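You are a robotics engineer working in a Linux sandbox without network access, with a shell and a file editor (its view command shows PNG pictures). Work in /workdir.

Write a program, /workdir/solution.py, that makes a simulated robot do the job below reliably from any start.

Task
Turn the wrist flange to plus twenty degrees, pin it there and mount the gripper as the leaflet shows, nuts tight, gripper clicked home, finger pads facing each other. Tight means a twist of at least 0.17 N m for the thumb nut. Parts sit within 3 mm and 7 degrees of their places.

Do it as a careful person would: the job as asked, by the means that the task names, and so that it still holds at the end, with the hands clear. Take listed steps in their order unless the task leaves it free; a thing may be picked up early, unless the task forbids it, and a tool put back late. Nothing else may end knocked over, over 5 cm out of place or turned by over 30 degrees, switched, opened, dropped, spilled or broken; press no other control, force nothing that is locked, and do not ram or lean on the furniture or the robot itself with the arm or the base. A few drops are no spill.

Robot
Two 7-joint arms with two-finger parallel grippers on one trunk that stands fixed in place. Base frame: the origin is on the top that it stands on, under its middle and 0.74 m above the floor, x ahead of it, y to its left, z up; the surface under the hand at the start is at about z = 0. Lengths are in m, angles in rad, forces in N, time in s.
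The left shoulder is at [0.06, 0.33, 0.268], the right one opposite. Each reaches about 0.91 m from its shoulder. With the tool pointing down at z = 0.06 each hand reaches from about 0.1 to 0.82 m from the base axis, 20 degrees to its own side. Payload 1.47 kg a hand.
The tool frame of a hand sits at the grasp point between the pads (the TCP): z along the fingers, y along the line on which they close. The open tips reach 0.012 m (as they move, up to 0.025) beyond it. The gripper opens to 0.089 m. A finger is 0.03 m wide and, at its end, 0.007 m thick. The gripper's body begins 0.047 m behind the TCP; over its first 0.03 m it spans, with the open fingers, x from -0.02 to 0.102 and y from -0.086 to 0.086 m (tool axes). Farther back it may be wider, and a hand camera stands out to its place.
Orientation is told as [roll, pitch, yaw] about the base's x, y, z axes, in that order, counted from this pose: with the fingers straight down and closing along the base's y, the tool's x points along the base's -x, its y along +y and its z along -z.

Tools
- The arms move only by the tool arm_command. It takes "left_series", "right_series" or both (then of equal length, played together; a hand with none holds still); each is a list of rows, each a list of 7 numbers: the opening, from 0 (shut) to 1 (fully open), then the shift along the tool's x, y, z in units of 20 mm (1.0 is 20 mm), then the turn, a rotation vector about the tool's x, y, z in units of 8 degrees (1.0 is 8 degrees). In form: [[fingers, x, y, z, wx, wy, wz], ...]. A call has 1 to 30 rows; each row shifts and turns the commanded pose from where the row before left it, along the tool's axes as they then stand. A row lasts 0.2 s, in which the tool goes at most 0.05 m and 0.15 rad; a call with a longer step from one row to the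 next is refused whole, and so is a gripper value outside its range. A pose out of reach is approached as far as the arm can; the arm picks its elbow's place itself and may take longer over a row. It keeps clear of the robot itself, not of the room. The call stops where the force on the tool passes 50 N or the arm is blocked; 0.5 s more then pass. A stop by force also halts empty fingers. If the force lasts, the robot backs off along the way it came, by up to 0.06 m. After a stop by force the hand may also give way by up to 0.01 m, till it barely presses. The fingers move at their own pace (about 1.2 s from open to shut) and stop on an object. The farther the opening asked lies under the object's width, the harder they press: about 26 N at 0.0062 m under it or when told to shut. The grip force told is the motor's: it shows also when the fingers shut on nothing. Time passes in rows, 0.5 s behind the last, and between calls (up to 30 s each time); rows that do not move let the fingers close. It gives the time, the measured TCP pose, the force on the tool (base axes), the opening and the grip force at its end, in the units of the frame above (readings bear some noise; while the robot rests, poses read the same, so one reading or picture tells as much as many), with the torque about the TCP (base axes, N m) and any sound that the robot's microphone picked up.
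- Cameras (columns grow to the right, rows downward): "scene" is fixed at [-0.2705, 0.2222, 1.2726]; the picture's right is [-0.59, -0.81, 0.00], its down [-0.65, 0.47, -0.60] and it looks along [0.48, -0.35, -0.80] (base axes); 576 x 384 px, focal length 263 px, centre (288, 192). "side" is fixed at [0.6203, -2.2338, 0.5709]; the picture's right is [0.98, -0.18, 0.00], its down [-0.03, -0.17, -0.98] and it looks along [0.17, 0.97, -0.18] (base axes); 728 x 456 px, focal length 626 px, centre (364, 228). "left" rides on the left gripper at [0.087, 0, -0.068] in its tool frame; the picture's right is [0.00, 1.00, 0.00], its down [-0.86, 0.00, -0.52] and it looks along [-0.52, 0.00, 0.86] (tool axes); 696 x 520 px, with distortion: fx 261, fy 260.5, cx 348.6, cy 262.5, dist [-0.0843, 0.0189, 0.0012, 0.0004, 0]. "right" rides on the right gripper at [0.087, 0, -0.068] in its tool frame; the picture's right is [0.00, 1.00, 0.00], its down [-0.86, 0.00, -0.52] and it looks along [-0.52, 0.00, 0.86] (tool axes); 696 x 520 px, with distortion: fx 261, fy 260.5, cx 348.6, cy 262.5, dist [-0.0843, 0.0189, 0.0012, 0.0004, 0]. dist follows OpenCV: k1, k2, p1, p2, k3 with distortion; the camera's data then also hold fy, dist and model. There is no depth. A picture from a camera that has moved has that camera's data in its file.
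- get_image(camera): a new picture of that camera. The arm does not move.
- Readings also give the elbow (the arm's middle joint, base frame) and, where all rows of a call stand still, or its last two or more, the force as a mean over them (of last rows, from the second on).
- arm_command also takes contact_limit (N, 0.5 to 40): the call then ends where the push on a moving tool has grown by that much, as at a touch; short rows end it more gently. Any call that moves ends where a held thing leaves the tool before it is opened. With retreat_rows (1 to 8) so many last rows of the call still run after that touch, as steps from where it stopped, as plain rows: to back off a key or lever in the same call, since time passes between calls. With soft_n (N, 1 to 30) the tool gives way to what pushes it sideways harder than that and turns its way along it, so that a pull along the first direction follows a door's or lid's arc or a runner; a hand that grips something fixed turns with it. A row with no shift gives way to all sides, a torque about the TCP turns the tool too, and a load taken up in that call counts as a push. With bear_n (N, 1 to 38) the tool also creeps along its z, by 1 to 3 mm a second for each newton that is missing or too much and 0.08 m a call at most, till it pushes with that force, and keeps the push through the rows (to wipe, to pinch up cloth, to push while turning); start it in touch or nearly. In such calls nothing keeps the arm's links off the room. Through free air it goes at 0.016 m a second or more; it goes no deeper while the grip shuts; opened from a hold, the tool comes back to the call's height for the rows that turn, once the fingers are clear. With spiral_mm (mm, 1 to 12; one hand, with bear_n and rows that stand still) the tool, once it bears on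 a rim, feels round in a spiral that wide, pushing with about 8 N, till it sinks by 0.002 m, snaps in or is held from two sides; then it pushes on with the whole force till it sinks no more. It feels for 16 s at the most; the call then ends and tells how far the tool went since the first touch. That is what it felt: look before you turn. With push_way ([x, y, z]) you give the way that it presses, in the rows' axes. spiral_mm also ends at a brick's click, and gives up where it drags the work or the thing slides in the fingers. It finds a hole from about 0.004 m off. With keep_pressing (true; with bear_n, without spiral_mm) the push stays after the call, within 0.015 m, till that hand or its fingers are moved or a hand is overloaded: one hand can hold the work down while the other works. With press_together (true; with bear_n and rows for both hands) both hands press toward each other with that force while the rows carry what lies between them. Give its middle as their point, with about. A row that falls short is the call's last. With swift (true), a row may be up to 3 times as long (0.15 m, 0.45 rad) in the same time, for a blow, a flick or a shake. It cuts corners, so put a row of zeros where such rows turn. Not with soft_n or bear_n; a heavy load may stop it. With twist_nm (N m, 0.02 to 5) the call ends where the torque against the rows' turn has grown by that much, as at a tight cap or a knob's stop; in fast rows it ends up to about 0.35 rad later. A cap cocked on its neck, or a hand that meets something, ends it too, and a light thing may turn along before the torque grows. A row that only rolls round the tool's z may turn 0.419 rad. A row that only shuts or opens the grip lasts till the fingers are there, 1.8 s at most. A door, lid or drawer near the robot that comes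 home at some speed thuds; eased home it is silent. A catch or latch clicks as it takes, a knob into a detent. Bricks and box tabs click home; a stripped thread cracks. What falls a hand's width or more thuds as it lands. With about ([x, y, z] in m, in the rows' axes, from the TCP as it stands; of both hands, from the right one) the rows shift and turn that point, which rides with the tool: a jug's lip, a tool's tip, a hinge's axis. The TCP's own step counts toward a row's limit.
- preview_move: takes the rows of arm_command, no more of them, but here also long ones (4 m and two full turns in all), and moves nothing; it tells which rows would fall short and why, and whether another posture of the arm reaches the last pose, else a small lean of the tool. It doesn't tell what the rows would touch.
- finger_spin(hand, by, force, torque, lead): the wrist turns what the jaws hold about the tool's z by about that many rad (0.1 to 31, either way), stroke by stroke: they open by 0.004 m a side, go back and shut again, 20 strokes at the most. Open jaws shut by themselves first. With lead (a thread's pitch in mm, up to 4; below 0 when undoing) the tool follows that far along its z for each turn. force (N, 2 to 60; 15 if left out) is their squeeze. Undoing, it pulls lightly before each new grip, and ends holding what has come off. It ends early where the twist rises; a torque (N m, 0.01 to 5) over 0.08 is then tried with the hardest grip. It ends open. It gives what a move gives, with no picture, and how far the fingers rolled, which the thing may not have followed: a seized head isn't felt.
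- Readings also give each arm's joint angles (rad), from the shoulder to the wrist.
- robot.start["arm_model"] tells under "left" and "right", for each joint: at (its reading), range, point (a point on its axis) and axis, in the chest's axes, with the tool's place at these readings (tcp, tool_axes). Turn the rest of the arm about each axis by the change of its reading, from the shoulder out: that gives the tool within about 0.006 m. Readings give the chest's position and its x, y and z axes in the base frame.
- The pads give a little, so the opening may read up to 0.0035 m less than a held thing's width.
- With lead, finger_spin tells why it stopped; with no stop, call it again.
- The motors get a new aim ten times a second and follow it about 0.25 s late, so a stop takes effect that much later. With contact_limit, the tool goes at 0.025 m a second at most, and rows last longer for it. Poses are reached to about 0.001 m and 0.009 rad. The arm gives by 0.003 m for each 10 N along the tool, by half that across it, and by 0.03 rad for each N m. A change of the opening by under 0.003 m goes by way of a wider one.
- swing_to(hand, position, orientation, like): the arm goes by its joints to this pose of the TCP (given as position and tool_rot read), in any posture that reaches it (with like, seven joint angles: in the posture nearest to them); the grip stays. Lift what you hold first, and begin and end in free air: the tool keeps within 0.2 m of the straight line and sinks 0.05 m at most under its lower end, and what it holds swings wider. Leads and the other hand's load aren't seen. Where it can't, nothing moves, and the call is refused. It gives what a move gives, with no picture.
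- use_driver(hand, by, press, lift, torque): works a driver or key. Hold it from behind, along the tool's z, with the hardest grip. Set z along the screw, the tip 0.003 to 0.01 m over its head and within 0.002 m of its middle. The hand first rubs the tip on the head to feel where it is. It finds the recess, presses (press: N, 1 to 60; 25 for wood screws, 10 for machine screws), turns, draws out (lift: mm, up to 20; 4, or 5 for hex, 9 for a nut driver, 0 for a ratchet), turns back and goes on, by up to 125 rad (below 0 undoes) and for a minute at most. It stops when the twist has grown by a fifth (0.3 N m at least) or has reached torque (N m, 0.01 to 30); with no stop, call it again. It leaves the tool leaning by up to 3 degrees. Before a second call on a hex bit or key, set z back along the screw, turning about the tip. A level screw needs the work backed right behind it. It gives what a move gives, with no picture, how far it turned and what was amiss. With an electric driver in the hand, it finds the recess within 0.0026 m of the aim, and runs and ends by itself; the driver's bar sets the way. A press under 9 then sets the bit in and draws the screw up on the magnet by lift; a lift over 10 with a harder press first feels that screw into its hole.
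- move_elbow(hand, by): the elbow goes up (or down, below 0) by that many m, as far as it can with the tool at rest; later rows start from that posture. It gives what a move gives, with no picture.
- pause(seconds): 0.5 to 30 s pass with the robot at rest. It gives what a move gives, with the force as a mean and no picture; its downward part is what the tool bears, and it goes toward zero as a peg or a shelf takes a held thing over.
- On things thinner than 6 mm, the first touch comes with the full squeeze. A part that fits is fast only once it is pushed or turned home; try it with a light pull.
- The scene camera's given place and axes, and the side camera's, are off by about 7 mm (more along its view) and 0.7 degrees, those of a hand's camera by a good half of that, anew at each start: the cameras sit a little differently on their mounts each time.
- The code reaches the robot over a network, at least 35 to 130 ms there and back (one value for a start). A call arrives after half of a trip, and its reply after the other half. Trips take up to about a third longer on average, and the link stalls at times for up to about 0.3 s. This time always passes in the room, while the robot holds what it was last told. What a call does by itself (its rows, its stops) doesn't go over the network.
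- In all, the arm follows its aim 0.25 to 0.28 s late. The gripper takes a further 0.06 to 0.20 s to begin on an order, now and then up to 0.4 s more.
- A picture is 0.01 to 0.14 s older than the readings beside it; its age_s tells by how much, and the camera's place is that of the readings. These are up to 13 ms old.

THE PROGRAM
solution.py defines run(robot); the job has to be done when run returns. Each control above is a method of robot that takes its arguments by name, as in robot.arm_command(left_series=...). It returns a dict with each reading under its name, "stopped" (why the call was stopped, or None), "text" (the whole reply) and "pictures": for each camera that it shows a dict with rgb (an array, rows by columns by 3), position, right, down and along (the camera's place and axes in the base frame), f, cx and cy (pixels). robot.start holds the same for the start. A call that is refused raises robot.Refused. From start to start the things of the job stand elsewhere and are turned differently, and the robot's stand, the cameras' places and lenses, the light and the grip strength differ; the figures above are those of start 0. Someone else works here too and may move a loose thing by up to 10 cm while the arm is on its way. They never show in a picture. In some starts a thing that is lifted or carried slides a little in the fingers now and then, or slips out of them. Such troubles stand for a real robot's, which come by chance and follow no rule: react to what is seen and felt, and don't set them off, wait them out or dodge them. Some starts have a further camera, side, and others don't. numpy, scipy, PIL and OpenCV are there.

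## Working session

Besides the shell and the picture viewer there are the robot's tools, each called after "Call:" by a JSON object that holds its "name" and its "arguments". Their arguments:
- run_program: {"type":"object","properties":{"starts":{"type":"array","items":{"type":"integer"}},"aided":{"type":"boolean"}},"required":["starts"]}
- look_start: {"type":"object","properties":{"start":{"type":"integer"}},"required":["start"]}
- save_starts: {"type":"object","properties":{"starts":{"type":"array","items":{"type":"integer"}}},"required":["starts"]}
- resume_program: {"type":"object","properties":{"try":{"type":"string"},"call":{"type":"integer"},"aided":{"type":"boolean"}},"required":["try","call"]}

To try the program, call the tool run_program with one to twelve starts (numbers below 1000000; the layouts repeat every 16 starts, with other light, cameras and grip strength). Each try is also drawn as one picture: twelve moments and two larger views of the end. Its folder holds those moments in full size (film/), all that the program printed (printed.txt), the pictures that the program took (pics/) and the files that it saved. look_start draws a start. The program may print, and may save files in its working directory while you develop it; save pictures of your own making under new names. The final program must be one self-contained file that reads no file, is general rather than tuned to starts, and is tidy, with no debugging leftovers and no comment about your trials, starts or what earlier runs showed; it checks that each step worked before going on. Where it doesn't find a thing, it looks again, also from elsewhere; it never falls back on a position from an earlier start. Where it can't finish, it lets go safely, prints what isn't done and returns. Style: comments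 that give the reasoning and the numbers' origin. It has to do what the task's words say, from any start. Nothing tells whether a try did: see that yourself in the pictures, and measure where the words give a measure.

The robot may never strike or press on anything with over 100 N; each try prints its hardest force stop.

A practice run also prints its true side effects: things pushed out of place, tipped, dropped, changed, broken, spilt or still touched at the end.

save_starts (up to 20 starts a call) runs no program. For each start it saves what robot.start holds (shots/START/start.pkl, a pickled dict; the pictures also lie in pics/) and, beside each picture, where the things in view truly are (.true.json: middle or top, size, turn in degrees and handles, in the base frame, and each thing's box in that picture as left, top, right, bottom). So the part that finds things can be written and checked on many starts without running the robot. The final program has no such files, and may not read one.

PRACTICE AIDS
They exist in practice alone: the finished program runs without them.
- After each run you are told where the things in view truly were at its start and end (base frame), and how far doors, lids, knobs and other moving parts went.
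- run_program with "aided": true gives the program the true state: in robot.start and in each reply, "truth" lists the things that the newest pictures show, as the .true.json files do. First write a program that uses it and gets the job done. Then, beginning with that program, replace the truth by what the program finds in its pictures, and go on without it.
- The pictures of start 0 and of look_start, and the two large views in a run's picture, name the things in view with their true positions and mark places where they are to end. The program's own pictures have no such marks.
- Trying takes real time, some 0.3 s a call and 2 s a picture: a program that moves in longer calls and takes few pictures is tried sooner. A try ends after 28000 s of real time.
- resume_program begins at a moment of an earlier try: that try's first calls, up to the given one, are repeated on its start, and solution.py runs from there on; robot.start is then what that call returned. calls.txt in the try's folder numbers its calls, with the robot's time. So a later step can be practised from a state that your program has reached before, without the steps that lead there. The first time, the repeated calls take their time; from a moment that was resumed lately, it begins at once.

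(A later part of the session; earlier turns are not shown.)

Call:
{"name": "run_program", "arguments": {"starts": [16,17,19,21,24,28], "aided": true}}

```text
start 16: the program crashed; ended at 296 s after 153 calls; force stops 0; side effects: none; picture: runs/011_start16/film.png
truly, at the start (base frame, m): index pin middle [0.337, 0.138, 0.024], turned -129.0 degrees; dowel middle [0.27, 0.165, 0.033], turned -109.0 degrees; adapter plate middle [0.095, 0.183, 0.011], turned -6.0 degrees; gripper finger middle [0.193, 0.107, 0.024], turned -105.0 degrees; gripper finger middle [0.318, -0.193, 0.024], turned -137.0 degrees; thumb nut middle [0.371, 0.025, 0.01], turned -166.0 degrees; thumb nut middle [0.209, -0.111, 0.01], turned 178.0 degrees; air gripper middle [0.378, -0.239, 0.03], turned 79.0 degrees; wrist flange middle [0.277, 0.01, 0.102], turned to -0.0 degrees (shut -45.0, open 45.0); leaflet middle [0.507, 0.078, 0.133], turned -93.0 degrees; pin block middle [0.276, 0.183, 0.015], turned -109.0 degrees
truly, at the end (base frame, m): index pin middle [0.227, -0.009, 0.109], turned -154.0 degrees; adapter plate middle [0.28, 0.01, 0.12], turned -71.0 degrees; gripper finger middle [0.193, 0.107, 0.024], turned -105.0 degrees; gripper finger middle [0.318, -0.193, 0.024], turned -137.0 degrees; thumb nut middle [0.371, 0.025, 0.01], turned -166.0 degrees; thumb nut middle [0.209, -0.111, 0.01], turned 178.0 degrees; air gripper middle [0.378, -0.239, 0.03], turned 79.0 degrees; wrist flange middle [0.277, 0.009, 0.102], turned to 19.5 degrees (shut -45.0, open 45.0); leaflet middle [0.507, 0.078, 0.133], turned -93.0 degrees; pin block middle [0.276, 0.183, 0.015], turned -109.0 degrees
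truly, parts that move: wrist flange turns from -45 (shut) to 45 (open) degrees: -0 at the start, -0.5 to 20.3 on the way, 19.5 at the end
Traceback (most recent call last):
  File "solution.py", line 1400, in run
    try: _run(_Spy(robot))
         ~~~~^^^^^^^^^^^^^
  File "solution.py", line 1357, in run
    Job(robot).work()
    ~~~~~~~~~~~~~~~^^
  File "solution.py", line 1352, in work
    self.attempt(self.mount, kind)
    ~~~~~~~~~~~~^^^^^^^^^^^^^^^^^^
  File "solution.py", line 1331, in attempt
    return step(*arguments)
  File "solution.py", line 1319, in mount
    self.pick(plan)
    ~~~~~~~~~^^^^^^
  File "solution.py", line 1198, in pick
    arm.move([raised(thing.pose @ plan.grip, headroom + 0.02)], stride=0.015)
    ~~~~~~~~^^^^^^^^^^^^^^^^^^^^^^^^^^^^^^^^^^^^^^^^^^^^^^^^^^^^^^^^^^^^^^^^^
  File "solution.py", line 839, in move
    raise Setback(f"the {self.side} arm was stopped on its way")
<run_path>.Setback: the left arm was stopped on its way

start 17: the program crashed; ended at 613 s after 237 calls; force stops 0; side effects: none; picture: runs/011_start17/film.png
truly, at the start (base frame, m): index pin middle [0.342, -0.041, 0.024], turned -143.0 degrees; dowel middle [0.266, 0.218, 0.033], turned -96.0 degrees; adapter plate middle [0.37, 0.225, 0.011], turned 168.0 degrees; gripper finger middle [0.34, -0.254, 0.024], turned -37.0 degrees; gripper finger middle [0.099, -0.058, 0.024], turned 134.0 degrees; thumb nut middle [0.359, -0.132, 0.01], turned 79.0 degrees; thumb nut middle [0.099, 0.015, 0.01], turned 83.0 degrees; air gripper middle [0.233, -0.079, 0.03], turned -99.0 degrees; wrist flange middle [0.227, 0.06, 0.102], turned to -0.0 degrees (shut -45.0, open 45.0); leaflet middle [0.546, 0.019, 0.133], turned -90.0 degrees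; pin block middle [0.268, 0.238, 0.015], turned -96.0 degrees
truly, at the end (base frame, m): index pin middle [0.177, 0.04, 0.109], turned -166.0 degrees; adapter plate middle [0.23, 0.059, 0.12], turned -69.0 degrees; gripper finger middle [0.34, -0.254, 0.024], turned -37.0 degrees; gripper finger middle [0.099, -0.058, 0.024], turned 134.0 degrees; thumb nut middle [0.242, 0.029, 0.13], turned 91.0 degrees; thumb nut middle [0.099, 0.015, 0.01], turned 83.0 degrees; air gripper middle [0.233, -0.079, 0.03], turned -99.0 degrees; wrist flange middle [0.227, 0.059, 0.102], turned to 20.6 degrees (shut -45.0, open 45.0); pin block middle [0.268, 0.237, 0.015], turned -96.0 degrees
truly, parts that move: wrist flange turns from -45 (shut) to 45 (open) degrees: -0 at the start, -0.6 to 20.6 on the way, 20.6 at the end
Traceback (most recent call last):
  File "solution.py", line 1400, in run
    try: _run(_Spy(robot))
         ~~~~^^^^^^^^^^^^^
  File "solution.py", line 1357, in run
    Job(robot).work()
    ~~~~~~~~~~~~~~~^^
  File "solution.py", line 1352, in work
    self.attempt(self.mount, kind)
    ~~~~~~~~~~~~^^^^^^^^^^^^^^^^^^
  File "solution.py", line 1331, in attempt
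    return step(*arguments)
  File "solution.py", line 1319, in mount
    self.pick(plan)
    ~~~~~~~~~^^^^^^
  File "solution.py", line 1195, in pick
    raise Setback(f"things have moved round the {thing.kind.name}")
<run_path>.Setback: things have moved round the thumb nut

start 19: the program ran to its end; ended at 831 s after 295 calls; force stops 0; side effects: none; picture: runs/011_start19/film.png
truly, at the start (base frame, m): index pin middle [0.135, 0.218, 0.024], turned -48.0 degrees; dowel middle [0.306, 0.167, 0.033], turned -105.0 degrees; adapter plate middle [0.086, 0.082, 0.011], turned -74.0 degrees; gripper finger middle [0.168, -0.238, 0.024], turned 173.0 degrees; gripper finger middle [0.391, -0.202, 0.024], turned 167.0 degrees; thumb nut middle [0.325, -0.056, 0.01], turned 167.0 degrees; thumb nut middle [0.118, -0.209, 0.01], turned -132.0 degrees; air gripper middle [0.252, -0.225, 0.03], turned -173.0 degrees; leaflet middle [0.531, 0.143, 0.133], turned -99.0 degrees; pin block middle [0.311, 0.186, 0.015], turned -105.0 degrees; wrist flange middle [0.227, 0.01, 0.102], turned to -0.0 degrees (shut -45.0, open 45.0)
truly, at the end (base frame, m): index pin middle [0.177, -0.009, 0.109], turned 10.0 degrees; dowel middle [0.243, 0.015, 0.11], turned -60.0 degrees; adapter plate middle [0.231, 0.01, 0.12], turned -70.0 degrees; gripper finger middle [0.245, 0.015, 0.195], turned 110.0 degrees; gripper finger middle [0.216, 0.004, 0.195], turned -69.0 degrees; thumb nut middle [0.219, 0.041, 0.13], turned 163.0 degrees; thumb nut middle [0.241, -0.021, 0.13], turned -131.0 degrees; air gripper middle [0.231, 0.01, 0.151], turned -69.0 degrees
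truly, parts that move: wrist flange turns from -45 (shut) to 45 (open) degrees: -0 at the start, -0 to 20.6 on the way, 20.3 at the end

start 21: the program ran to its end; ended at 874 s after 300 calls; force stops 0; side effects: none; picture: runs/011_start21/film.png
truly, at the start (base frame, m): index pin middle [0.368, 0.178, 0.024], turned 86.0 degrees; dowel middle [0.271, 0.183, 0.033], turned -96.0 degrees; adapter plate middle [0.34, 0.317, 0.011], turned 94.0 degrees; gripper finger middle [0.27, -0.199, 0.024], turned 169.0 degrees; gripper finger middle [0.402, -0.113, 0.024], turned 164.0 degrees; thumb nut middle [0.083, 0.063, 0.01], turned 11.0 degrees; thumb nut middle [0.12, 0.11, 0.01], turned 159.0 degrees; air gripper middle [0.362, 0.059, 0.03], turned -61.0 degrees; leaflet middle [0.546, 0.096, 0.133], turned -92.0 degrees; pin block middle [0.274, 0.203, 0.015], turned -96.0 degrees; wrist flange middle [0.227, 0.06, 0.102], turned to -0.0 degrees (shut -45.0, open 45.0)
truly, at the end (base frame, m): index pin middle [0.177, 0.041, 0.109], turned 68.0 degrees; adapter plate middle [0.23, 0.059, 0.12], turned -70.0 degrees; gripper finger middle [0.245, 0.065, 0.195], turned 109.0 degrees; gripper finger middle [0.215, 0.054, 0.195], turned -70.0 degrees; thumb nut middle [0.241, 0.029, 0.13], turned 29.0 degrees; thumb nut middle [0.219, 0.091, 0.13], turned -79.0 degrees; air gripper middle [0.23, 0.059, 0.151], turned -70.0 degrees
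truly, parts that move: wrist flange turns from -45 (shut) to 45 (open) degrees: -0 at the start, -0.5 to 20.5 on the way, 20.2 at the end

start 24: the program crashed; ended at 465 s after 165 calls; force stops 0; side effects: none; picture: runs/011_start24/film.png
truly, at the start (base frame, m): index pin middle [0.326, -0.014, 0.024], turned -152.0 degrees; dowel middle [0.151, 0.167, 0.033], turned -70.0 degrees; adapter plate middle [0.296, 0.238, 0.011], turned -8.0 degrees; gripper finger middle [0.205, -0.293, 0.024], turned 165.0 degrees; gripper finger middle [0.258, -0.205, 0.024], turned 59.0 degrees; thumb nut middle [0.348, -0.064, 0.01], turned -92.0 degrees; thumb nut middle [0.12, 0.017, 0.01], turned -120.0 degrees; air gripper middle [0.018, -0.16, 0.03], turned 55.0 degrees; wrist flange middle [0.227, 0.01, 0.102], turned to -0.0 degrees (shut -45.0, open 45.0); leaflet middle [0.543, 0.103, 0.133], turned -90.0 degrees; pin block middle [0.145, 0.186, 0.015], turned -70.0 degrees
truly, at the end (base frame, m): index pin middle [0.178, -0.01, 0.109], turned -97.0 degrees; dowel middle [0.243, 0.015, 0.11], turned 160.0 degrees; adapter plate middle [0.23, 0.01, 0.12], turned -69.0 degrees; gripper finger middle [0.205, -0.293, 0.024], turned 165.0 degrees; gripper finger middle [0.258, -0.205, 0.024], turned 59.0 degrees; thumb nut middle [0.218, 0.041, 0.13], turned -108.0 degrees; thumb nut middle [0.12, 0.017, 0.01], turned -120.0 degrees; air gripper middle [0.018, -0.16, 0.03], turned 55.0 degrees; wrist flange middle [0.227, 0.009, 0.102], turned to 20.7 degrees (shut -45.0, open 45.0); pin block middle [0.145, 0.186, 0.015], turned -70.0 degrees; leaflet middle [0.543, 0.103, 0.133], turned -90.0 degrees
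truly, parts that move: wrist flange turns from -45 (shut) to 45 (open) degrees: -0 at the start, -0.4 to 20.7 on the way, 20.7 at the end
Traceback (most recent call last):
  File "solution.py", line 1400, in run
    try: _run(_Spy(robot))
         ~~~~^^^^^^^^^^^^^
  File "solution.py", line 1357, in run
    Job(robot).work()
    ~~~~~~~~~~~~~~~^^
  File "solution.py", line 1352, in work
    self.attempt(self.mount, kind)
    ~~~~~~~~~~~~^^^^^^^^^^^^^^^^^^
  File "solution.py", line 1331, in attempt
    return step(*arguments)
  File "solution.py", line 1318, in mount
    plan = self.choose(kind)
  File "solution.py", line 1181, in choose
    raise Setback(f"no grip of the {kind.name} is in reach")
<run_path>.Setback: no grip of the thumb nut is in reach

start 28: the program crashed; ended at 817 s after 324 calls; force stops 0; side effects: none; picture: runs/011_start28/film.png
truly, at the start (base frame, m): dowel middle [0.286, 0.131, 0.033], turned -63.0 degrees; adapter plate middle [0.171, 0.3, 0.011], turned -87.0 degrees; gripper finger middle [0.236, -0.155, 0.024], turned 107.0 degrees; gripper finger middle [0.17, -0.297, 0.024], turned -129.0 degrees; thumb nut middle [0.227, -0.357, 0.01], turned 108.0 degrees; thumb nut middle [0.306, -0.26, 0.01], turned -68.0 degrees; air gripper middle [0.419, -0.133, 0.03], turned 101.0 degrees; wrist flange middle [0.277, 0.01, 0.102], turned to -0.0 degrees (shut -45.0, open 45.0); leaflet middle [0.576, 0.097, 0.133], turned -93.0 degrees; pin block middle [0.277, 0.149, 0.015], turned -63.0 degrees
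truly, at the end (base frame, m): index pin middle [0.227, -0.009, 0.109], turned -18.0 degrees; dowel middle [0.293, 0.015, 0.11], turned 10.0 degrees; adapter plate middle [0.28, 0.009, 0.12], turned -69.0 degrees; gripper finger middle [0.295, 0.015, 0.195], turned 110.0 degrees; gripper finger middle [0.17, -0.297, 0.024], turned -129.0 degrees; thumb nut middle [0.269, 0.041, 0.13], turned -132.0 degrees; thumb nut middle [0.291, -0.021, 0.13], turned -3.0 degrees; air gripper middle [0.28, 0.009, 0.151], turned 110.0 degrees; wrist flange middle [0.277, 0.009, 0.102], turned to 20.2 degrees (shut -45.0, open 45.0); pin block middle [0.277, 0.149, 0.015], turned -63.0 degrees; leaflet middle [0.576, 0.097, 0.133], turned -93.0 degrees
truly, parts that move: wrist flange turns from -45 (shut) to 45 (open) degrees: -0 at the start, -0 to 20.6 on the way, 20.2 at the end
Traceback (most recent call last):
  File "solution.py", line 1400, in run
    try: _run(_Spy(robot))
         ~~~~^^^^^^^^^^^^^
  File "solution.py", line 1357, in run
    Job(robot).work()
    ~~~~~~~~~~~~~~~^^
  File "solution.py", line 1352, in work
    self.attempt(self.mount, kind)
    ~~~~~~~~~~~~^^^^^^^^^^^^^^^^^^
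  File "solution.py", line 1331, in attempt
    return step(*arguments)
  File "solution.py", line 1318, in mount
    plan = self.choose(kind)
  File "solution.py", line 1181, in choose
    raise Setback(f"no grip of the {kind.name} is in reach")
<run_path>.Setback: no grip of the gripper finger is in reach
```

```bash
cd /workdir; grep -v "candidate\|found\|approach\|confirm\|dowel?\|contact" runs/011_start19/log.txt | cut -c1-190
```

```text
[1 2s v-1]    > arm_command head pan, tilt: [-0.052, 1.171]
[2 3s v-1]    > arm_command head pan, tilt: [-0.052, 1.171]
[3 10s v-1]    > arm_command head pan, tilt: [-0.052, 1.171]
[4 11s v-1]    > arm_command head pan, tilt: [-0.052, 1.171]
[5 16s v-1]    > arm_command head pan, tilt: [-0.052, 1.171]
[7 18s v0]    > arm_command head pan, tilt: [-0.052, 1.171]
[9 20s v1]    > arm_command head pan, tilt: [-0.052, 1.171]
[11 23s v2]    > arm_command head pan, tilt: [-0.052, 1.171]
[13 34s v3]    > arm_command head pan, tilt: [-0.052, 1.171]
[15 37s v4]    > arm_command head pan, tilt: [-0.052, 1.171]
[17 39s v5]    > arm_command head pan, tilt: [-0.052, 1.171]
[19 42s v6]    > arm_command head pan, tilt: [-0.052, 1.171]
[21 44s v7]    > arm_command head pan, tilt: [-0.052, 1.171]
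[22 44s v8] calib left [-3.53  3.97 -6.05] [0.02 0.41 0.21] [230.51   9.75] 0.09 -0.06 0.83
[23 52s v8]    > arm_command head pan, tilt: [-0.052, 1.171]
[24 55s v8]    > arm_command head pan, tilt: [-0.052, 1.171]
[26 57s v9]    > arm_command head pan, tilt: [-0.052, 1.171]
[28 59s v10]    > arm_command head pan, tilt: [-0.052, 1.171]
[30 62s v11]    > arm_command head pan, tilt: [-0.052, 1.171]
[32 67s v12]    > arm_command head pan, tilt: [-0.052, 1.171]
[34 70s v13]    > arm_command head pan, tilt: [-0.052, 1.171]
[36 72s v14]    > arm_command head pan, tilt: [-0.052, 1.171]
[38 74s v15]    > arm_command head pan, tilt: [-0.052, 1.171]
[40 77s v16]    > arm_command head pan, tilt: [-0.052, 1.171]
[41 77s v17] calib right [-0.73  0.02 -1.65] [ 0.19 -0.14 -0.11] [229.98  10.01] 0.01 0.01 0.8
[42 99s v17]    > arm_command head pan, tilt: [-0.052, 1.171]
[43 100s v17]    > arm_command head pan, tilt: [-0.052, 1.171]
[44 101s v17]    > arm_command head pan, tilt: [-0.052, 1.171]
[45 102s v17]    > arm_command head pan, tilt: [-0.052, 1.171]
[46 105s v17]    > arm_command head pan, tilt: [-0.052, 1.171]
[47 107s v17]    > arm_command head pan, tilt: [-0.052, 1.171]
[48 108s v17]    > arm_command head pan, tilt: [-0.052, 1.171]
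[49 110s v17]    > arm_command head pan, tilt: [-0.052, 1.171]
[50 111s v17]    > arm_command head pan, tilt: [-0.052, 1.171]
[51 112s v17]    > arm_command head pan, tilt: [-0.052, 1.171]
[52 112s v18] angle 20.08 [-0.1 -0.1] 0.83 true [20.1]
[53 122s v18]    > arm_command head pan, tilt: [-0.052, 1.171]
[53 122s v18] plan index pin 121 left 3.03 twist 0.19 1.41 lean 15.0 15.0 hold 16.4
[55 127s v18]    > arm_command head pan, tilt: [-0.052, 1.171]
[57 129s v19]    > arm_command head pan, tilt: [-0.052, 1.171]
[59 130s v20]    > arm_command head pan, tilt: [-0.052, 1.171]
[60 132s v20]    > arm_command head pan, tilt: [-0.052, 1.171]
[61 133s v20]    > arm_command head pan, tilt: [-0.052, 1.171]
[61 133s v20] gripped 16.8 16.4 28.1 [0.  0.4 0.1]
[62 133s v21] in hand index pin [-0.99 -0.  ] 0.05 0.52 16.8 true [-0.9  0.5 -0.3] y0 t0
[63 134s v21]    > arm_command head pan, tilt: [-0.052, 1.171]
[64 138s v21]    > arm_command head pan, tilt: [-0.052, 1.171]
[65 138s v22] in hand index pin [-0.79  0.03] -0.04 0.71 16.8 true [-1.  -0.5  0.1] y0 t0
[66 140s v22]    > arm_command head pan, tilt: [-0.052, 1.171]
[67 140s v22]    > arm_command head pan, tilt: [-0.052, 1.171]
[68 145s v22]    > arm_command head pan, tilt: [-0.052, 1.171]
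[68 145s v22] push6 index pin [0.57 0.77 6.2 ] [0.2 0.6 0.2] [] true [0.1 0.6 6.7] y0 t0 held [-0.7 -0.1 -0.3] y0 t0
[69 147s v22]    > arm_command head pan, tilt: [-0.052, 1.171]
[69 147s v22] push12 index pin [0.37 0.47 0.  ] [-0.4  0.5  0.8] [] true [0.1 0.6 0.6] y0 t0 held [-0.4 -0.3 -0.6] y0 t0
[70 149s v22]    > arm_command head pan, tilt: [-0.052, 1.171]
[70 149s v22] press10 index pin [0.47 0.37 0.  ] [-0.1 -0.3  0.4] [] true [0.1 0.6 0.6] y0 t0 held [-0.4 -0.3 -0.6] y0 t0
[71 150s v22]    > arm_command head pan, tilt: [-0.052, 1.171]
[72 152s v22]    > arm_command head pan, tilt: [-0.052, 1.171]
[73 153s v22]    > arm_command head pan, tilt: [-0.052, 1.171]
[74 154s v22]    > arm_command head pan, tilt: [-0.052, 1.171]
[76 158s v23]    > arm_command head pan, tilt: [-0.052, 1.171]
[77 158s v24] angle 19.84 [0.01 0.08] 0.82 true [20.4]
[77 158s v24] inspect index pin [-0.31  0.17 -0.15] 0.0 0.56 0.75 true [0.1 0.6 0.6] y0 t0
[77 158s v24] plan dowel 252 left 6.67 twist 0.13 1.57 lean 15.0 15.0 hold 8.0
[79 166s v24]    > arm_command head pan, tilt: [-0.052, 1.171]
[81 168s v25]    > arm_command head pan, tilt: [-0.052, 1.171]
[83 169s v26]    > arm_command head pan, tilt: [-0.052, 1.171]
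[84 170s v26]    > arm_command head pan, tilt: [-0.052, 1.171]
[85 172s v26]    > arm_command head pan, tilt: [-0.052, 1.171]
[85 172s v26] gripped 7.9 8.0 27.7 [ 0.7 -1.1 -0.5]
[86 172s v27] in hand dowel [-1.12  0.03] -0.05 0.6 7.9 true [-0.2  0.1 -0.3] y0 t1
[87 173s v27]    > arm_command head pan, tilt: [-0.052, 1.171]
[88 176s v27]    > arm_command head pan, tilt: [-0.052, 1.171]
[89 176s v28] in hand dowel [-0.65 -0.02] 0.09 0.77 7.9 true [-0.5 -0.7 -0.1] y0 t1
[90 178s v28]    > arm_command head pan, tilt: [-0.052, 1.171]
[91 178s v28]    > arm_command head pan, tilt: [-0.052, 1.171]
[92 181s v28]    > arm_command head pan, tilt: [-0.052, 1.171]
[92 181s v28] push6 dowel [-0.17 -0.66  8.2 ] [-0.5  0.6  0.8] [] true [-0.7 -0.5  8.1] y0 t2 held [-0.6 -0.2 -0.1] y0 t2
[93 184s v28]    > arm_command the left tool went since the first touch: [-0.0006, 0.0012, -0.0091] | head pan, tilt: [-0.052, 1.171] | stopped in row 3 (left hand): it sank and bears again,
[93 184s v28] felt dowel [-0.67  0.34 -1.1 ] [-1.2 -0.6  1.1] [] true [-0.7  0.5  0.1] y0 t1 held [ 0.2 -0.1 -1.2] y0 t1
[94 185s v28]    > arm_command head pan, tilt: [-0.052, 1.171]
[94 185s v28] press10 dowel [-0.57  0.04 -1.1 ] [-1.   1.1  0.8] [] true [-0.7  0.5  0.1] y0 t1 held [ 0.2 -0.4 -1.2] y0 t1
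[95 187s v28]    > arm_command head pan, tilt: [-0.052, 1.171]
[96 188s v28]    > arm_command head pan, tilt: [-0.052, 1.171]
[97 189s v28]    > arm_command head pan, tilt: [-0.052, 1.171]
[98 190s v28]    > arm_command head pan, tilt: [-0.052, 1.171]
[100 194s v29]    > arm_command head pan, tilt: [-0.052, 1.171]
[101 194s v30] angle 20.12 [-0.1  -0.03] 0.85 true [20.3]
[101 194s v30] inspect dowel [-0.12 -0.1   0.93] -0.0 0.65 0.8 true [-0.7  0.5  0.1] y0 t0
[101 194s v30] plan adapter plate 14 left 3.6 twist 0.18 -0.14 lean 0.08 0.08 hold 48.0
[103 198s v30]    > arm_command head pan, tilt: [-0.052, 1.171]
[105 200s v31]    > arm_command head pan, tilt: [-0.052, 1.171]
[107 202s v32]    > arm_command head pan, tilt: [-0.052, 1.171]
[108 204s v32]    > arm_command head pan, tilt: [-0.052, 1.171]
[109 206s v32]    > arm_command head pan, tilt: [-0.052, 1.171]
[109 206s v32] gripped 47.9 48.0 27.3 [-0.3 -0.2  0.6]
[110 206s v33] in hand adapter plate [-0.24 -0.04] -0.03 0.63 47.9 true [-0.4  0.4 -0.5] y-1 t0
[111 207s v33]    > arm_command head pan, tilt: [-0.052, 1.171]
[112 211s v33]    > arm_command head pan, tilt: [-0.052, 1.171]
[113 211s v34] in hand adapter plate [-0.2  0.1] 0.06 0.7 47.9 true [ 0.3  0.3 -0.3] y0 t0
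[114 212s v34]    > arm_command head pan, tilt: [-0.052, 1.171]
[115 213s v34]    > arm_command head pan, tilt: [-0.052, 1.171]
[116 217s v34]    > arm_command head pan, tilt: [-0.052, 1.171]
[116 217s v34] push6 adapter plate [0.2  0.16 5.7 ] [-1.1  0.3 -0.9] [] true [0.5 0.2 5.3] y-0 t0 held [ 0.  -0.2  0.4] y-0 t0
[117 219s v34]    > arm_command head pan, tilt: [-0.052, 1.171]
[117 219s v34] push12 adapter plate [ 0.2  -0.04 -0.1 ] [-1.   1.5  0.5] [] true [0.5 0.2 0.3] y-0 t0 held [-0.1 -0.3 -0.4] y-0 t0
[118 221s v34]    > arm_command head pan, tilt: [-0.052, 1.171]
[118 221s v34] press10 adapter plate [ 0.1  -0.04 -0.1 ] [-0.9  1.1  0.5] [] true [0.5 0.2 0.3] y-0 t0 held [-0.1 -0.4 -0.4] y-0 t0
[119 222s v34]    > arm_command head pan, tilt: [-0.052, 1.171]
[120 224s v34]    > arm_command head pan, tilt: [-0.052, 1.171]
[121 225s v34]    > arm_command head pan, tilt: [-0.052, 1.171]
[122 226s v34]    > arm_command head pan, tilt: [-0.052, 1.171]
[124 230s v35]    > arm_command head pan, tilt: [-0.052, 1.171]
[125 230s v36] angle 19.97 [ 0.06 -0.06] 0.83 true [20.0]
[125 230s v36] inspect adapter plate [0.64 0.   0.31] -0.17 0.82 0.89 true [0.5 0.2 0.3] y-0 t0
[125 230s v36] plan thumb nut 236 left 2.43 twist -0.26 0.11 lean 0.08 0.08 hold 24.5
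[127 245s v36]    > arm_command head pan, tilt: [-0.052, 1.171]
[129 247s v37]    > arm_command head pan, tilt: [-0.052, 1.171]
[131 248s v38]    > arm_command head pan, tilt: [-0.052, 1.171]
[132 250s v38]    > arm_command head pan, tilt: [-0.052, 1.171]
[133 251s v38]    > arm_command head pan, tilt: [-0.052, 1.171]
[133 251s v38] gripped 24.5 24.5 27.6 [ 0.5 -0.1 -0.2]
[134 251s v39] in hand thumb nut [-1.26  0.02] 0.01 0.68 24.5 true [-0.1  0.8 -0.5] y0 t0
[135 252s v39]    > arm_command head pan, tilt: [-0.052, 1.171]
[136 256s v39]    > arm_command head pan, tilt: [-0.052, 1.171]
[137 256s v40] in hand thumb nut [-1.17  0.1 ] -0.01 0.66 24.5 true [0.1 0.1 0.6] y0 t0
[138 257s v40]    > arm_command head pan, tilt: [-0.052, 1.171]
[139 258s v40]    > arm_command head pan, tilt: [-0.052, 1.171]
[140 260s v40]    > arm_command head pan, tilt: [-0.052, 1.171]
[140 260s v40] push6 thumb nut [-0.02  0.29  5.9 ] [-1.1  0.7  0.3] [] true [-0.2  0.3  6.3] y0 t0 held [-0.   0.2 -0.4] y0 t0
[141 262s v40]    > arm_command head pan, tilt: [-0.052, 1.171]
[142 263s v40]    > arm_command head pan, tilt: [-0.052, 1.171]
[143 264s v40]    > arm_command head pan, tilt: [-0.052, 1.171]
[144 265s v40]    > arm_command head pan, tilt: [-0.052, 1.171]
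[145 266s v40]    > arm_command head pan, tilt: [-0.052, 1.171]
[146 316s v40]    > finger_spin head pan, tilt: [-0.052, 1.171] | fingers rolled: 12.566 | strokes: 6
[146 316s v40] spin [-0.89  0.75  9.78] -0.01 37.4 true [-0.2  0.3  4.3] y0 t0
[147 318s v40]    > arm_command head pan, tilt: [-0.052, 1.171]
[148 368s v40]    > finger_spin head pan, tilt: [-0.052, 1.171] | fingers rolled: 12.566 | strokes: 6
[148 368s v40] spin [-0.59  0.15 10.48] 0.01 37.9 true [-0.2  0.3  1.3] y0 t0
[149 370s v40]    > arm_command head pan, tilt: [-0.052, 1.171]
[150 420s v40]    > finger_spin head pan, tilt: [-0.052, 1.171] | fingers rolled: 12.566 | strokes: 6
[150 420s v40] spin [-0.39  0.55 11.48] -0.02 37.7 true [-0.2  0.3  0.3] y0 t0
[151 422s v40]    > arm_command head pan, tilt: [-0.052, 1.171]
[152 435s v40]    > finger_spin head pan, tilt: [-0.052, 1.171] | fingers rolled: 0.035 | strokes: 2 | stopped: the twist at the wrist rose to the torque asked for
[152 435s v40] spin [ 0.21 -0.15 13.88] -0.27 37.7 true [-0.2  0.3 -0.7] y0 t0
[153 436s v40]    > arm_command head pan, tilt: [-0.052, 1.171]
[154 437s v40]    > arm_command head pan, tilt: [-0.052, 1.171]
[155 439s v40]    > arm_command head pan, tilt: [-0.052, 1.171]
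[156 442s v40]    > arm_command head pan, tilt: [-0.052, 1.171]
[158 446s v41]    > arm_command head pan, tilt: [-0.052, 1.171]
[159 446s v42] angle 20.31 [-0.03 -0.11] 0.88 true [20.3]
[159 446s v42] inspect thumb nut [-0.19 -0.53  0.22] 0.0 0.76 0.82 true [-0.2  0.3 -0.7] y0 t0
[159 446s v42] plan thumb nut 103 left 2.88 twist 0.48 -0.15 lean 15.0 15.0 hold 24.5
[160 446s v42] preview left hand would fall short: row 2, 3, 4, 5 (row 2: the arm would meet the other arm; short by 0.066 m and 0.436 rad; another posture of the arm reaches the last pose)
[161 454s v42]    > arm_command head pan, tilt: [-0.052, 1.171]
[161 454s v42] plan thumb nut 103 right 2.89 twist -0.05 0.31 lean 15.0 15.0 hold 24.5
[163 460s v42]    > arm_command head pan, tilt: [-0.052, 1.171]
[165 463s v43]    > arm_command head pan, tilt: [-0.052, 1.171]
[167 464s v44]    > arm_command head pan, tilt: [-0.052, 1.171]
[168 466s v44]    > arm_command head pan, tilt: [-0.052, 1.171]
[169 467s v44]    > arm_command head pan, tilt: [-0.052, 1.171]
[169 467s v44] gripped 24.4 24.5 27.5 [-0.2  0.5 -0.4]
[170 467s v45] in hand thumb nut [-1.22 -0.02] 0.04 0.56 24.4 true [ 0.9  0.3 -0.5] y0 t0
[171 468s v45]    > arm_command head pan, tilt: [-0.052, 1.171]
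[172 472s v45]    > arm_command head pan, tilt: [-0.052, 1.171]
[173 472s v46] in hand thumb nut [-0.91 -0.02] -0.05 0.66 24.4 true [ 0.5  0.4 -0. ] y0 t0
[174 473s v46]    > arm_command head pan, tilt: [-0.052, 1.171]
[175 474s v46]    > arm_command head pan, tilt: [-0.052, 1.171]
[176 477s v46]    > arm_command head pan, tilt: [-0.052, 1.171]
[176 477s v46] push6 thumb nut [0.24 1.27 9.6 ] [-0.4  0.9 -1. ] [] true [0.6 0.9 9.3] y0 t5 held [-0.2  0.4  0.4] y0 t5
[177 478s v46]    > arm_command head pan, tilt: [-0.052, 1.171]
[177 478s v46] push12 thumb nut [0.34 0.77 6.5 ] [ 0.1 -1.1  0.3] [] true [0.6 0.9 6.3] y0 t6 held [0.3 0.2 0.1] y0 t6
[178 480s v46]    > arm_command head pan, tilt: [-0.052, 1.171]
[179 481s v46]    > arm_command head pan, tilt: [-0.052, 1.171]
[180 483s v46]    > arm_command head pan, tilt: [-0.052, 1.171]
[181 484s v46]    > arm_command head pan, tilt: [-0.052, 1.171]
[182 485s v46]    > arm_command head pan, tilt: [-0.052, 1.171]
[183 535s v46]    > finger_spin head pan, tilt: [-0.052, 1.171] | fingers rolled: 12.566 | strokes: 6
[183 535s v46] spin [ 0.26 -0.26 12.28] 0.01 37.8 true [ 0.6 -0.1  4.3] y0 t0
[184 537s v46]    > arm_command head pan, tilt: [-0.052, 1.171]
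[185 579s v46]    > finger_spin head pan, tilt: [-0.052, 1.171] | fingers rolled: 12.566 | strokes: 5
[185 579s v46] spin [ 0.06  0.14 11.28] 3.14 37.4 true [-0.4 -0.1  2.3] y0 t0
[186 580s v46]    > arm_command head pan, tilt: [-0.052, 1.171]
[187 630s v46]    > finger_spin head pan, tilt: [-0.052, 1.171] | fingers rolled: 12.566 | strokes: 5
[187 630s v46] spin [ 0.26 -0.56 10.98] 3.13 37.5 true [ 0.6 -0.1  0.3] y0 t0
[188 632s v46]    > arm_command head pan, tilt: [-0.052, 1.171]
[189 653s v46]    > finger_spin head pan, tilt: [-0.052, 1.171] | fingers rolled: 0.192 | strokes: 2 | stopped: the twist at the wrist rose to the torque asked for
[189 653s v46] spin [-0.44  0.54 13.48] -0.48 37.5 true [ 0.6 -0.1 -0.7] y0 t0
[190 654s v46]    > arm_command head pan, tilt: [-0.052, 1.171]
[191 656s v46]    > arm_command head pan, tilt: [-0.052, 1.171]
[192 658s v46]    > arm_command head pan, tilt: [-0.052, 1.171]
[193 660s v46]    > arm_command head pan, tilt: [-0.052, 1.171]
[195 664s v47]    > arm_command head pan, tilt: [-0.052, 1.171]
[196 664s v48] angle 20.91 [-0.1  -0.09] 0.9 true [20.6]
[196 664s v48] inspect thumb nut [0.09 0.02 0.58] -0.0 0.75 0.8 true [ 0.6 -0.1 -0.7] y0 t0
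[196 664s v48] plan air gripper 33 right 1.56 twist -0.37 0.83 lean 0.08 0.08 hold 54.0
[198 671s v48]    > arm_command head pan, tilt: [-0.052, 1.171]
[200 673s v49]    > arm_command head pan, tilt: [-0.052, 1.171]
[201 673s v50] SETBACK the air gripper has moved
[202 674s v50]    > arm_command head pan, tilt: [-0.052, 1.171]
[203 676s v50]    > arm_command head pan, tilt: [-0.052, 1.171]
[204 679s v50]    > arm_command head pan, tilt: [-0.052, 1.171]
[206 681s v51]    > arm_command head pan, tilt: [-0.052, 1.171]
[208 683s v52]    > arm_command head pan, tilt: [-0.052, 1.171]
[210 686s v53]    > arm_command head pan, tilt: [-0.052, 1.171]
[211 686s v54] plan air gripper 22 right 2.6 twist -0.11 0.72 lean 15.0 15.0 hold 54.0
[213 693s v54]    > arm_command head pan, tilt: [-0.052, 1.171]
[215 694s v55]    > arm_command head pan, tilt: [-0.052, 1.171]
[217 696s v56]    > arm_command head pan, tilt: [-0.052, 1.171]
[218 698s v56]    > arm_command head pan, tilt: [-0.052, 1.171]
[219 700s v56]    > arm_command head pan, tilt: [-0.052, 1.171]
[219 700s v56] gripped 54.3 54.0 27.4 [-1.2 -0.5  0.9]
[220 700s v57] in hand air gripper [-0.37 -0.12] 0.13 0.54 54.3 true [ 0.6  0.  -0.3] y-0 t0
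[221 701s v57]    > arm_command head pan, tilt: [-0.052, 1.171]
[222 706s v57]    > arm_command head pan, tilt: [-0.052, 1.171]
[223 706s v58] in hand air gripper [-0.37 -0.02] -0.17 0.58 54.3 true [ 1.   0.1 -0.9] y0 t0
[224 708s v58]    > arm_command head pan, tilt: [-0.052, 1.171]
[225 708s v58]    > arm_command head pan, tilt: [-0.052, 1.171]
[226 712s v58]    > arm_command head pan, tilt: [-0.052, 1.171]
[226 712s v58] push6 air gripper [ 0.28 -0.06  7.5 ] [ 2.1 -0.6 -0.9] [] true [ 0. -0.  7.] y0 t0 held [ 0.3 -0.2  0.4] y-0 t0
[227 714s v58]    > arm_command head pan, tilt: [-0.052, 1.171]
[227 714s v58] push12 air gripper [0.38 0.34 7.7 ] [ 1.   0.2 -0.7] [] true [0. 1. 8.] y0 t0 held [ 0.7 -0.1 -0.6] y-0 t0
[228 717s v58]    > arm_command the right tool went since the first touch: [0.0004, -0.0009, -0.0075] | head pan, tilt: [-0.052, 1.171] | heard: snap | stopped in row 3 (right hand): it sank
[228 717s v58] felt air gripper [ 0.88 -0.66 -0.1 ] [ 2.   1.2 -2.3] ['snap'] true [ 1. -0.  0.] y0 t0 held [ 0.5  0.4 -0.3] y-0 t0
[229 718s v58]    > arm_command head pan, tilt: [-0.052, 1.171]
[229 718s v58] pull True air gripper [ 0.88 -0.66 -0.1 ] [ 0.5  1.2 -4.6] ['snap'] true [ 1. -0.  0.] y0 t0 held [ 0.5  0.4 -0.3] y-0 t0
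[230 720s v58]    > arm_command head pan, tilt: [-0.052, 1.171]
[230 720s v58] press again air gripper [ 0.88 -0.66 -0.1 ] [ 0.6  0.7 -2.1] ['snap'] true [ 1. -0.  0.] y0 t0 held [ 0.5  0.4 -0.3] y-0 t0
[231 721s v58]    > arm_command head pan, tilt: [-0.052, 1.171]
[232 723s v58]    > arm_command head pan, tilt: [-0.052, 1.171]
[233 724s v58]    > arm_command head pan, tilt: [-0.052, 1.171]
[234 725s v58]    > arm_command head pan, tilt: [-0.052, 1.171]
[236 729s v59]    > arm_command head pan, tilt: [-0.052, 1.171]
[237 729s v60] angle 21.0 [ 0.   -0.03] 0.89 true [20.6]
[237 729s v60] inspect air gripper [ 0.69 -0.28  1.14] 0.06 0.68 0.78 true [ 1. -0.  0.] y0 t0
[237 729s v60] plan gripper finger 26 right 1.86 twist -2.2 -0.77 lean 0.08 0.08 hold 18.0
[239 735s v60]    > arm_command head pan, tilt: [-0.052, 1.171]
[241 736s v61]    > arm_command head pan, tilt: [-0.052, 1.171]
[243 738s v62]    > arm_command head pan, tilt: [-0.052, 1.171]
[244 740s v62]    > arm_command head pan, tilt: [-0.052, 1.171]
[245 741s v62]    > arm_command head pan, tilt: [-0.052, 1.171]
[245 741s v62] gripped 18.2 18.0 27.6 [ 0.5 -1.7  0. ]
[246 741s v63] in hand gripper finger [-0.73 -0.  ] -0.07 0.41 18.2 true [ 0.6  0.6 -0. ] y0 t0
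[247 743s v63]    > arm_command head pan, tilt: [-0.052, 1.171]
[248 748s v63]    > arm_command head pan, tilt: [-0.052, 1.171]
[249 748s v64] in hand gripper finger [-0.21 -0.01] -0.06 0.36 18.2 true [ 0.9 -0.3  0.2] y0 t0
[250 749s v64]    > arm_command head pan, tilt: [-0.052, 1.171]
[251 750s v64]    > arm_command head pan, tilt: [-0.052, 1.171]
[252 752s v64]    > arm_command head pan, tilt: [-0.052, 1.171]
[252 752s v64] push6 gripper finger [-0.22  0.14  8.5 ] [-1.  -0.4  0.8] [] true [0.7 0.6 8.8] y-0 t0 held [ 1.  -0.1 -0.3] y-0 t0
[253 755s v64]    > arm_command the right tool went since the first touch: [-0.0001, -0.0011, -0.0087] | head pan, tilt: [-0.052, 1.171] | stopped in row 3 (right hand): it sank and bears ag
[253 755s v64] felt gripper finger [-0.12 -0.86 -0.1 ] [-0.9  0.6  1.8] [] true [ 0.7 -0.4 -0.2] y-0 t0 held [ 1.  -0.1  0.1] y-0 t0
[254 757s v64]    > arm_command head pan, tilt: [-0.052, 1.171]
[254 757s v64] press12 gripper finger [-0.12 -0.76 -0.1 ] [-0.5 -0.7  0.7] [] true [ 0.7 -0.4 -0.2] y-0 t0 held [0.9 0.  0.1] y-0 t0
[255 760s v64]    > arm_command head pan, tilt: [-0.052, 1.171]
[255 760s v64] press20 gripper finger [-0.12 -0.56 -0.1 ] [-0.6 -0.4  0.4] [] true [ 0.7 -0.4 -0.2] y-0 t0 held [0.9 0.2 0.1] y-0 t0
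[256 763s v64]    > arm_command head pan, tilt: [-0.052, 1.171]
[256 763s v64] press30 gripper finger [-0.02 -0.06 -0.1 ] [-5.8 -8.8 23.3] [] true [ 0.7  0.6 -0.2] y-0 t0 held [ 1.  -0.3  0.1] y-0 t0
[257 764s v64]    > arm_command head pan, tilt: [-0.052, 1.171]
[258 766s v64]    > arm_command head pan, tilt: [-0.052, 1.171]
[258 766s v64] pull False gripper finger [-0.02 -0.36 -0.1 ] [-1.4 -0.6  5.5] [] true [ 0.7 -0.4 -0.2] y-0 t0 held [0.7 0.4 0.1] y-0 t0
[259 770s v64]    > arm_command head pan, tilt: [-0.052, 1.171]
[259 770s v64] press again gripper finger [-0.12 -0.46 -0.6 ] [ 1.  -0.8 -1. ] [] true [ 0.7 -0.4 -0.2] y-0 t0 held [ 0.8  0.3 -0.4] y-0 t0
[260 771s v64]    > arm_command head pan, tilt: [-0.052, 1.171]
[261 773s v64]    > arm_command head pan, tilt: [-0.052, 1.171]
[262 774s v64]    > arm_command head pan, tilt: [-0.052, 1.171]
[263 775s v64]    > arm_command head pan, tilt: [-0.052, 1.171]
[265 779s v65]    > arm_command head pan, tilt: [-0.052, 1.171]
[266 779s v66] angle 20.19 [0.14 0.06] 0.87 true [19.9]
[266 779s v66] inspect gripper finger [ 0.69 -0.33  0.95] 1.2 0.61 0.77 true [ 0.7 -0.4 -0.2] y-0 t0
[266 779s v66] plan gripper finger 8 right 3.12 twist 0.49 -0.63 lean 15.0 15.0 hold 18.0
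[268 782s v66]    > arm_command head pan, tilt: [-0.052, 1.171]
[270 784s v67]    > arm_command head pan, tilt: [-0.052, 1.171]
[272 786s v68]    > arm_command head pan, tilt: [-0.052, 1.171]
[273 788s v68]    > arm_command head pan, tilt: [-0.052, 1.171]
[274 790s v68]    > arm_command head pan, tilt: [-0.052, 1.171]
[274 790s v68] gripped 17.9 18.0 27.6 [ 0.9 -0.6  0. ]
[275 790s v69] in hand gripper finger [-0.77 -0.04] -0.12 0.36 17.9 true [ 0.8  0.  -0. ] y-1 t0
[276 791s v69]    > arm_command head pan, tilt: [-0.052, 1.171]
[277 795s v69]    > arm_command head pan, tilt: [-0.052, 1.171]
[278 795s v70] in hand gripper finger [ 0.09 -0.07] -0.14 0.38 17.9 true [ 0.8 -0.4 -0.2] y-0 t0
[279 796s v70]    > arm_command head pan, tilt: [-0.052, 1.171]
[280 797s v70]    > arm_command head pan, tilt: [-0.052, 1.171]
[281 800s v70]    > arm_command head pan, tilt: [-0.052, 1.171]
[281 800s v70] push6 gripper finger [-0.55 -0.66  0.  ] [ 0.1  0.  -0.4] [] true [ 0.2 -0.4 -0.2] y-0 t0 held [ 0.8  0.  -0. ] y-0 t0
[282 802s v70]    > arm_command head pan, tilt: [-0.052, 1.171]
[282 802s v70] press12 gripper finger [-0.55 -0.66  0.  ] [ 0.5 -0.3  0.4] [] true [ 0.2 -0.4 -0.2] y-0 t0 held [ 0.8  0.  -0. ] y-0 t0
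[283 806s v70]    > arm_command head pan, tilt: [-0.052, 1.171]
[283 806s v70] press20 gripper finger [-0.15 -0.56  0.  ] [-0.6 -1.1  1.2] [] true [ 1.2 -0.4 -0.2] y-0 t0 held [ 1.4  0.3 -0.2] y-0 t0
[284 809s v70]    > arm_command head pan, tilt: [-0.052, 1.171]
[284 809s v70] press30 gripper finger [-0.15 -0.36 -0.1 ] [-7.5 -7.5 26.6] [] true [ 1.2  0.6 -0.2] y-0 t0 held [ 1.6 -0.4 -0.3] y-0 t0
[285 810s v70]    > arm_command head pan, tilt: [-0.052, 1.171]
[286 812s v70]    > arm_command head pan, tilt: [-0.052, 1.171]
[286 812s v70] pull False gripper finger [-0.25 -0.46  0.  ] [-2.   0.   6.3] [] true [ 1.2  0.6 -0.2] y-0 t0 held [ 1.7 -0.4 -0.2] y-0 t0
[287 815s v70]    > arm_command head pan, tilt: [-0.052, 1.171]
[287 815s v70] press again gripper finger [-0.15 -0.56 -0.3 ] [-0.5 -0.3  0.1] [] true [ 1.2 -0.4 -0.2] y-0 t0 held [ 1.3  0.4 -0.4] y-0 t0
[288 816s v70]    > arm_command head pan, tilt: [-0.052, 1.171]
[289 818s v70]    > arm_command head pan, tilt: [-0.052, 1.171]
[290 820s v70]    > arm_command head pan, tilt: [-0.052, 1.171]
[291 821s v70]    > arm_command head pan, tilt: [-0.052, 1.171]
[293 825s v71]    > arm_command head pan, tilt: [-0.052, 1.171]
[294 825s v72] angle 20.73 [-0.14 -0.03] 0.91 true [20.3]
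[294 825s v72] inspect gripper finger [ 0.59 -0.32  0.57] 2.11 0.67 0.83 true [ 0.2 -0.4 -0.2] y-0 t0
[295 831s v72]    > arm_command head pan, tilt: [-0.052, 1.171]
[295 831s v72] real 1050.28 cpu 55.44
```

```bash
cd /workdir; for s in 16 17 21 24 28; do echo == $s; grep -B2 "SETBACK" runs/011_start$s/log.txt | grep -v '^--' | cut -c1-230 | head -14; done
```

```text
== 16
[132 247s v37] confirm gripper finger [ 0.91 -0.3 ] -0.02 0.72 true [-0.6  0.   0. ] y-0 t0
[133 249s v37]    > arm_command left hand out of reach, approached as far as the arm can: row 3 (row 3: joint 1 at its end (1 is at the shoulder); short by 0.009 m and 0.0 rad)
[133 249s v37] SETBACK the left arm was stopped on its way
[138 262s v38] confirm gripper finger [-0.01  0.38] 0.3 0.72 true [-0.6 -0.3  0. ] y-0 t0
[139 264s v38]    > arm_command left hand out of reach, approached as far as the arm can: row 4 (row 4: joint 1 at its end (1 is at the shoulder); short by 0.012 m and 0.0 rad)
[139 264s v38] SETBACK the left arm was stopped on its way
[144 278s v39] confirm gripper finger [ 0.12 -0.18] -0.19 0.72 true [-0.7 -0.1  0. ] y-0 t0
[145 279s v39]    > arm_command left hand out of reach, approached as far as the arm can: row 3 (row 3: joint 1 at its end (1 is at the shoulder); short by 0.003 m and 0.0 rad)
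[145 279s v39] SETBACK the left arm was stopped on its way
[150 292s v40] confirm gripper finger [ 0.15 -0.36] 0.29 0.74 true [-0.8  0.2  0. ] y-1 t0
[151 294s v40]    > arm_command left hand out of reach, approached as far as the arm can: row 4 (row 4: joint 1 at its end (1 is at the shoulder); short by 0.01 m and 0.0 rad)
[151 294s v40] SETBACK the left arm was stopped on its way
== 17
[104 206s v31] confirm adapter plate [-1.27 -0.81] -0.08 0.93 true [ 0.8 -0.5  0.5] y-0 t0
[104 206s v31] confirm pin block [-0.32 -1.46] 0.55 0.49 true [ 1.1 -0.3  0. ] y-0 t0
[104 206s v31] SETBACK things have moved round the adapter plate
[117 228s v36] confirm adapter plate [-0.18 -1.15] -0.12 0.93 true [ 0.4 -0.8  0.5] y-0 t0
[117 228s v36] confirm pin block [-0.1  -1.58] -0.17 0.49 true [ 0.9 -0.5  0. ] y-0 t0
[117 228s v36] SETBACK things have moved round the adapter plate
[192 533s v53] confirm gripper finger [-0.01 -0.12] 3.73 0.86 true [ 0.2 -0.7  0. ] y-2 t0
[194 535s v54] confirm thumb nut [-0.  0.] -0.0 0.41 true [-0.1 -1.1  0.5] y0 t0
[194 535s v54] SETBACK the thumb nut has moved
[207 559s v59] confirm thumb nut [0.97 0.5 ] -0.0 0.69 true [-0.2 -1.   0.5] y0 t0
[209 561s v60] confirm thumb nut [ 0. -0.] -0.0 0.35 true [-0.2 -1.   0.5] y0 t0
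[209 561s v60] SETBACK the thumb nut has moved
[222 585s v65] confirm gripper finger [-1.36 -1.78] 17.05 0.19 true [2.2 1.4 0. ] y-16 t0
[222 585s v65] confirm thumb nut [ 0.9  -0.41] -0.0 0.54 true [-0.3 -0.4  0.5] y0 t0
== 21
[129 256s v37] confirm thumb nut [ 0.47 -0.07] 0.0 0.88 true [-0.2 -0.3  0.5] y0 t0
[131 258s v38] confirm thumb nut [-0. -0.] 0.0 0.43 true [-37.2 -47.3   0.5] y0 t0
[131 258s v38] SETBACK the thumb nut has moved
== 24
[157 437s v42] angle 20.66 [ 0.12 -0.03] 0.88 true [20.7]
[157 437s v42] inspect thumb nut [-0.61 -0.32  0.45] 0.0 0.73 0.81 true [-1.  -0.5 -0.7] y0 t0
[157 437s v42] SETBACK no grip of the thumb nut is in reach
[159 446s v42] SETBACK no grip of the thumb nut is in reach
[161 452s v42] SETBACK no grip of the thumb nut is in reach
[163 458s v42] SETBACK no grip of the thumb nut is in reach
== 28
[111 209s v32]    > arm_command stopped in row 1 (left hand): the held thing left the tool; the commanded pose is now the measured one
[111 209s v32] gripped 0.2 27.0 22.9 [-0.1  0.2  0.5]
[111 209s v32] SETBACK the fingers did not close on the adapter plate
[115 216s v32] plan adapter plate 8 left 7.26 twist -0.46 -0.17 lean 45.0 45.0 hold 48.0
[117 223s v32]    > arm_command stopped in row 22 (left hand): the arm was blocked (arm near the robot's body); the commanded pose is now the measured one
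[117 223s v32] SETBACK the left arm was stopped on its way
[279 803s v62] plan gripper finger 6 right 5.93 twist 2.84 1.9 lean 60.0 60.0 hold 18.0
[280 803s v62] preview right hand would fall short: row 5, 6 (row 5: the arm would meet the robot's body; short by 0.048 m and 0.0 rad; another posture of the arm reaches the last pose)
[280 803s v62] SETBACK no grip of the gripper finger is in reach
[293 807s v62] plan gripper finger 6 right 5.93 twist 2.84 1.9 lean 60.0 60.0 hold 18.0
[294 807s v62] preview right hand would fall short: row 5, 6 (row 5: the arm would meet the robot's body; short by 0.048 m and 0.0 rad; another posture of the arm reaches the last pose)
[294 807s v62] SETBACK no grip of the gripper finger is in reach
[307 810s v62] plan gripper finger 6 right 5.93 twist 2.84 1.9 lean 60.0 60.0 hold 18.0
[308 810s v62] preview right hand would fall short: row 5, 6 (row 5: the arm would meet the robot's body; short by 0.048 m and 0.0 rad; another posture of the arm reaches the last pose)
```

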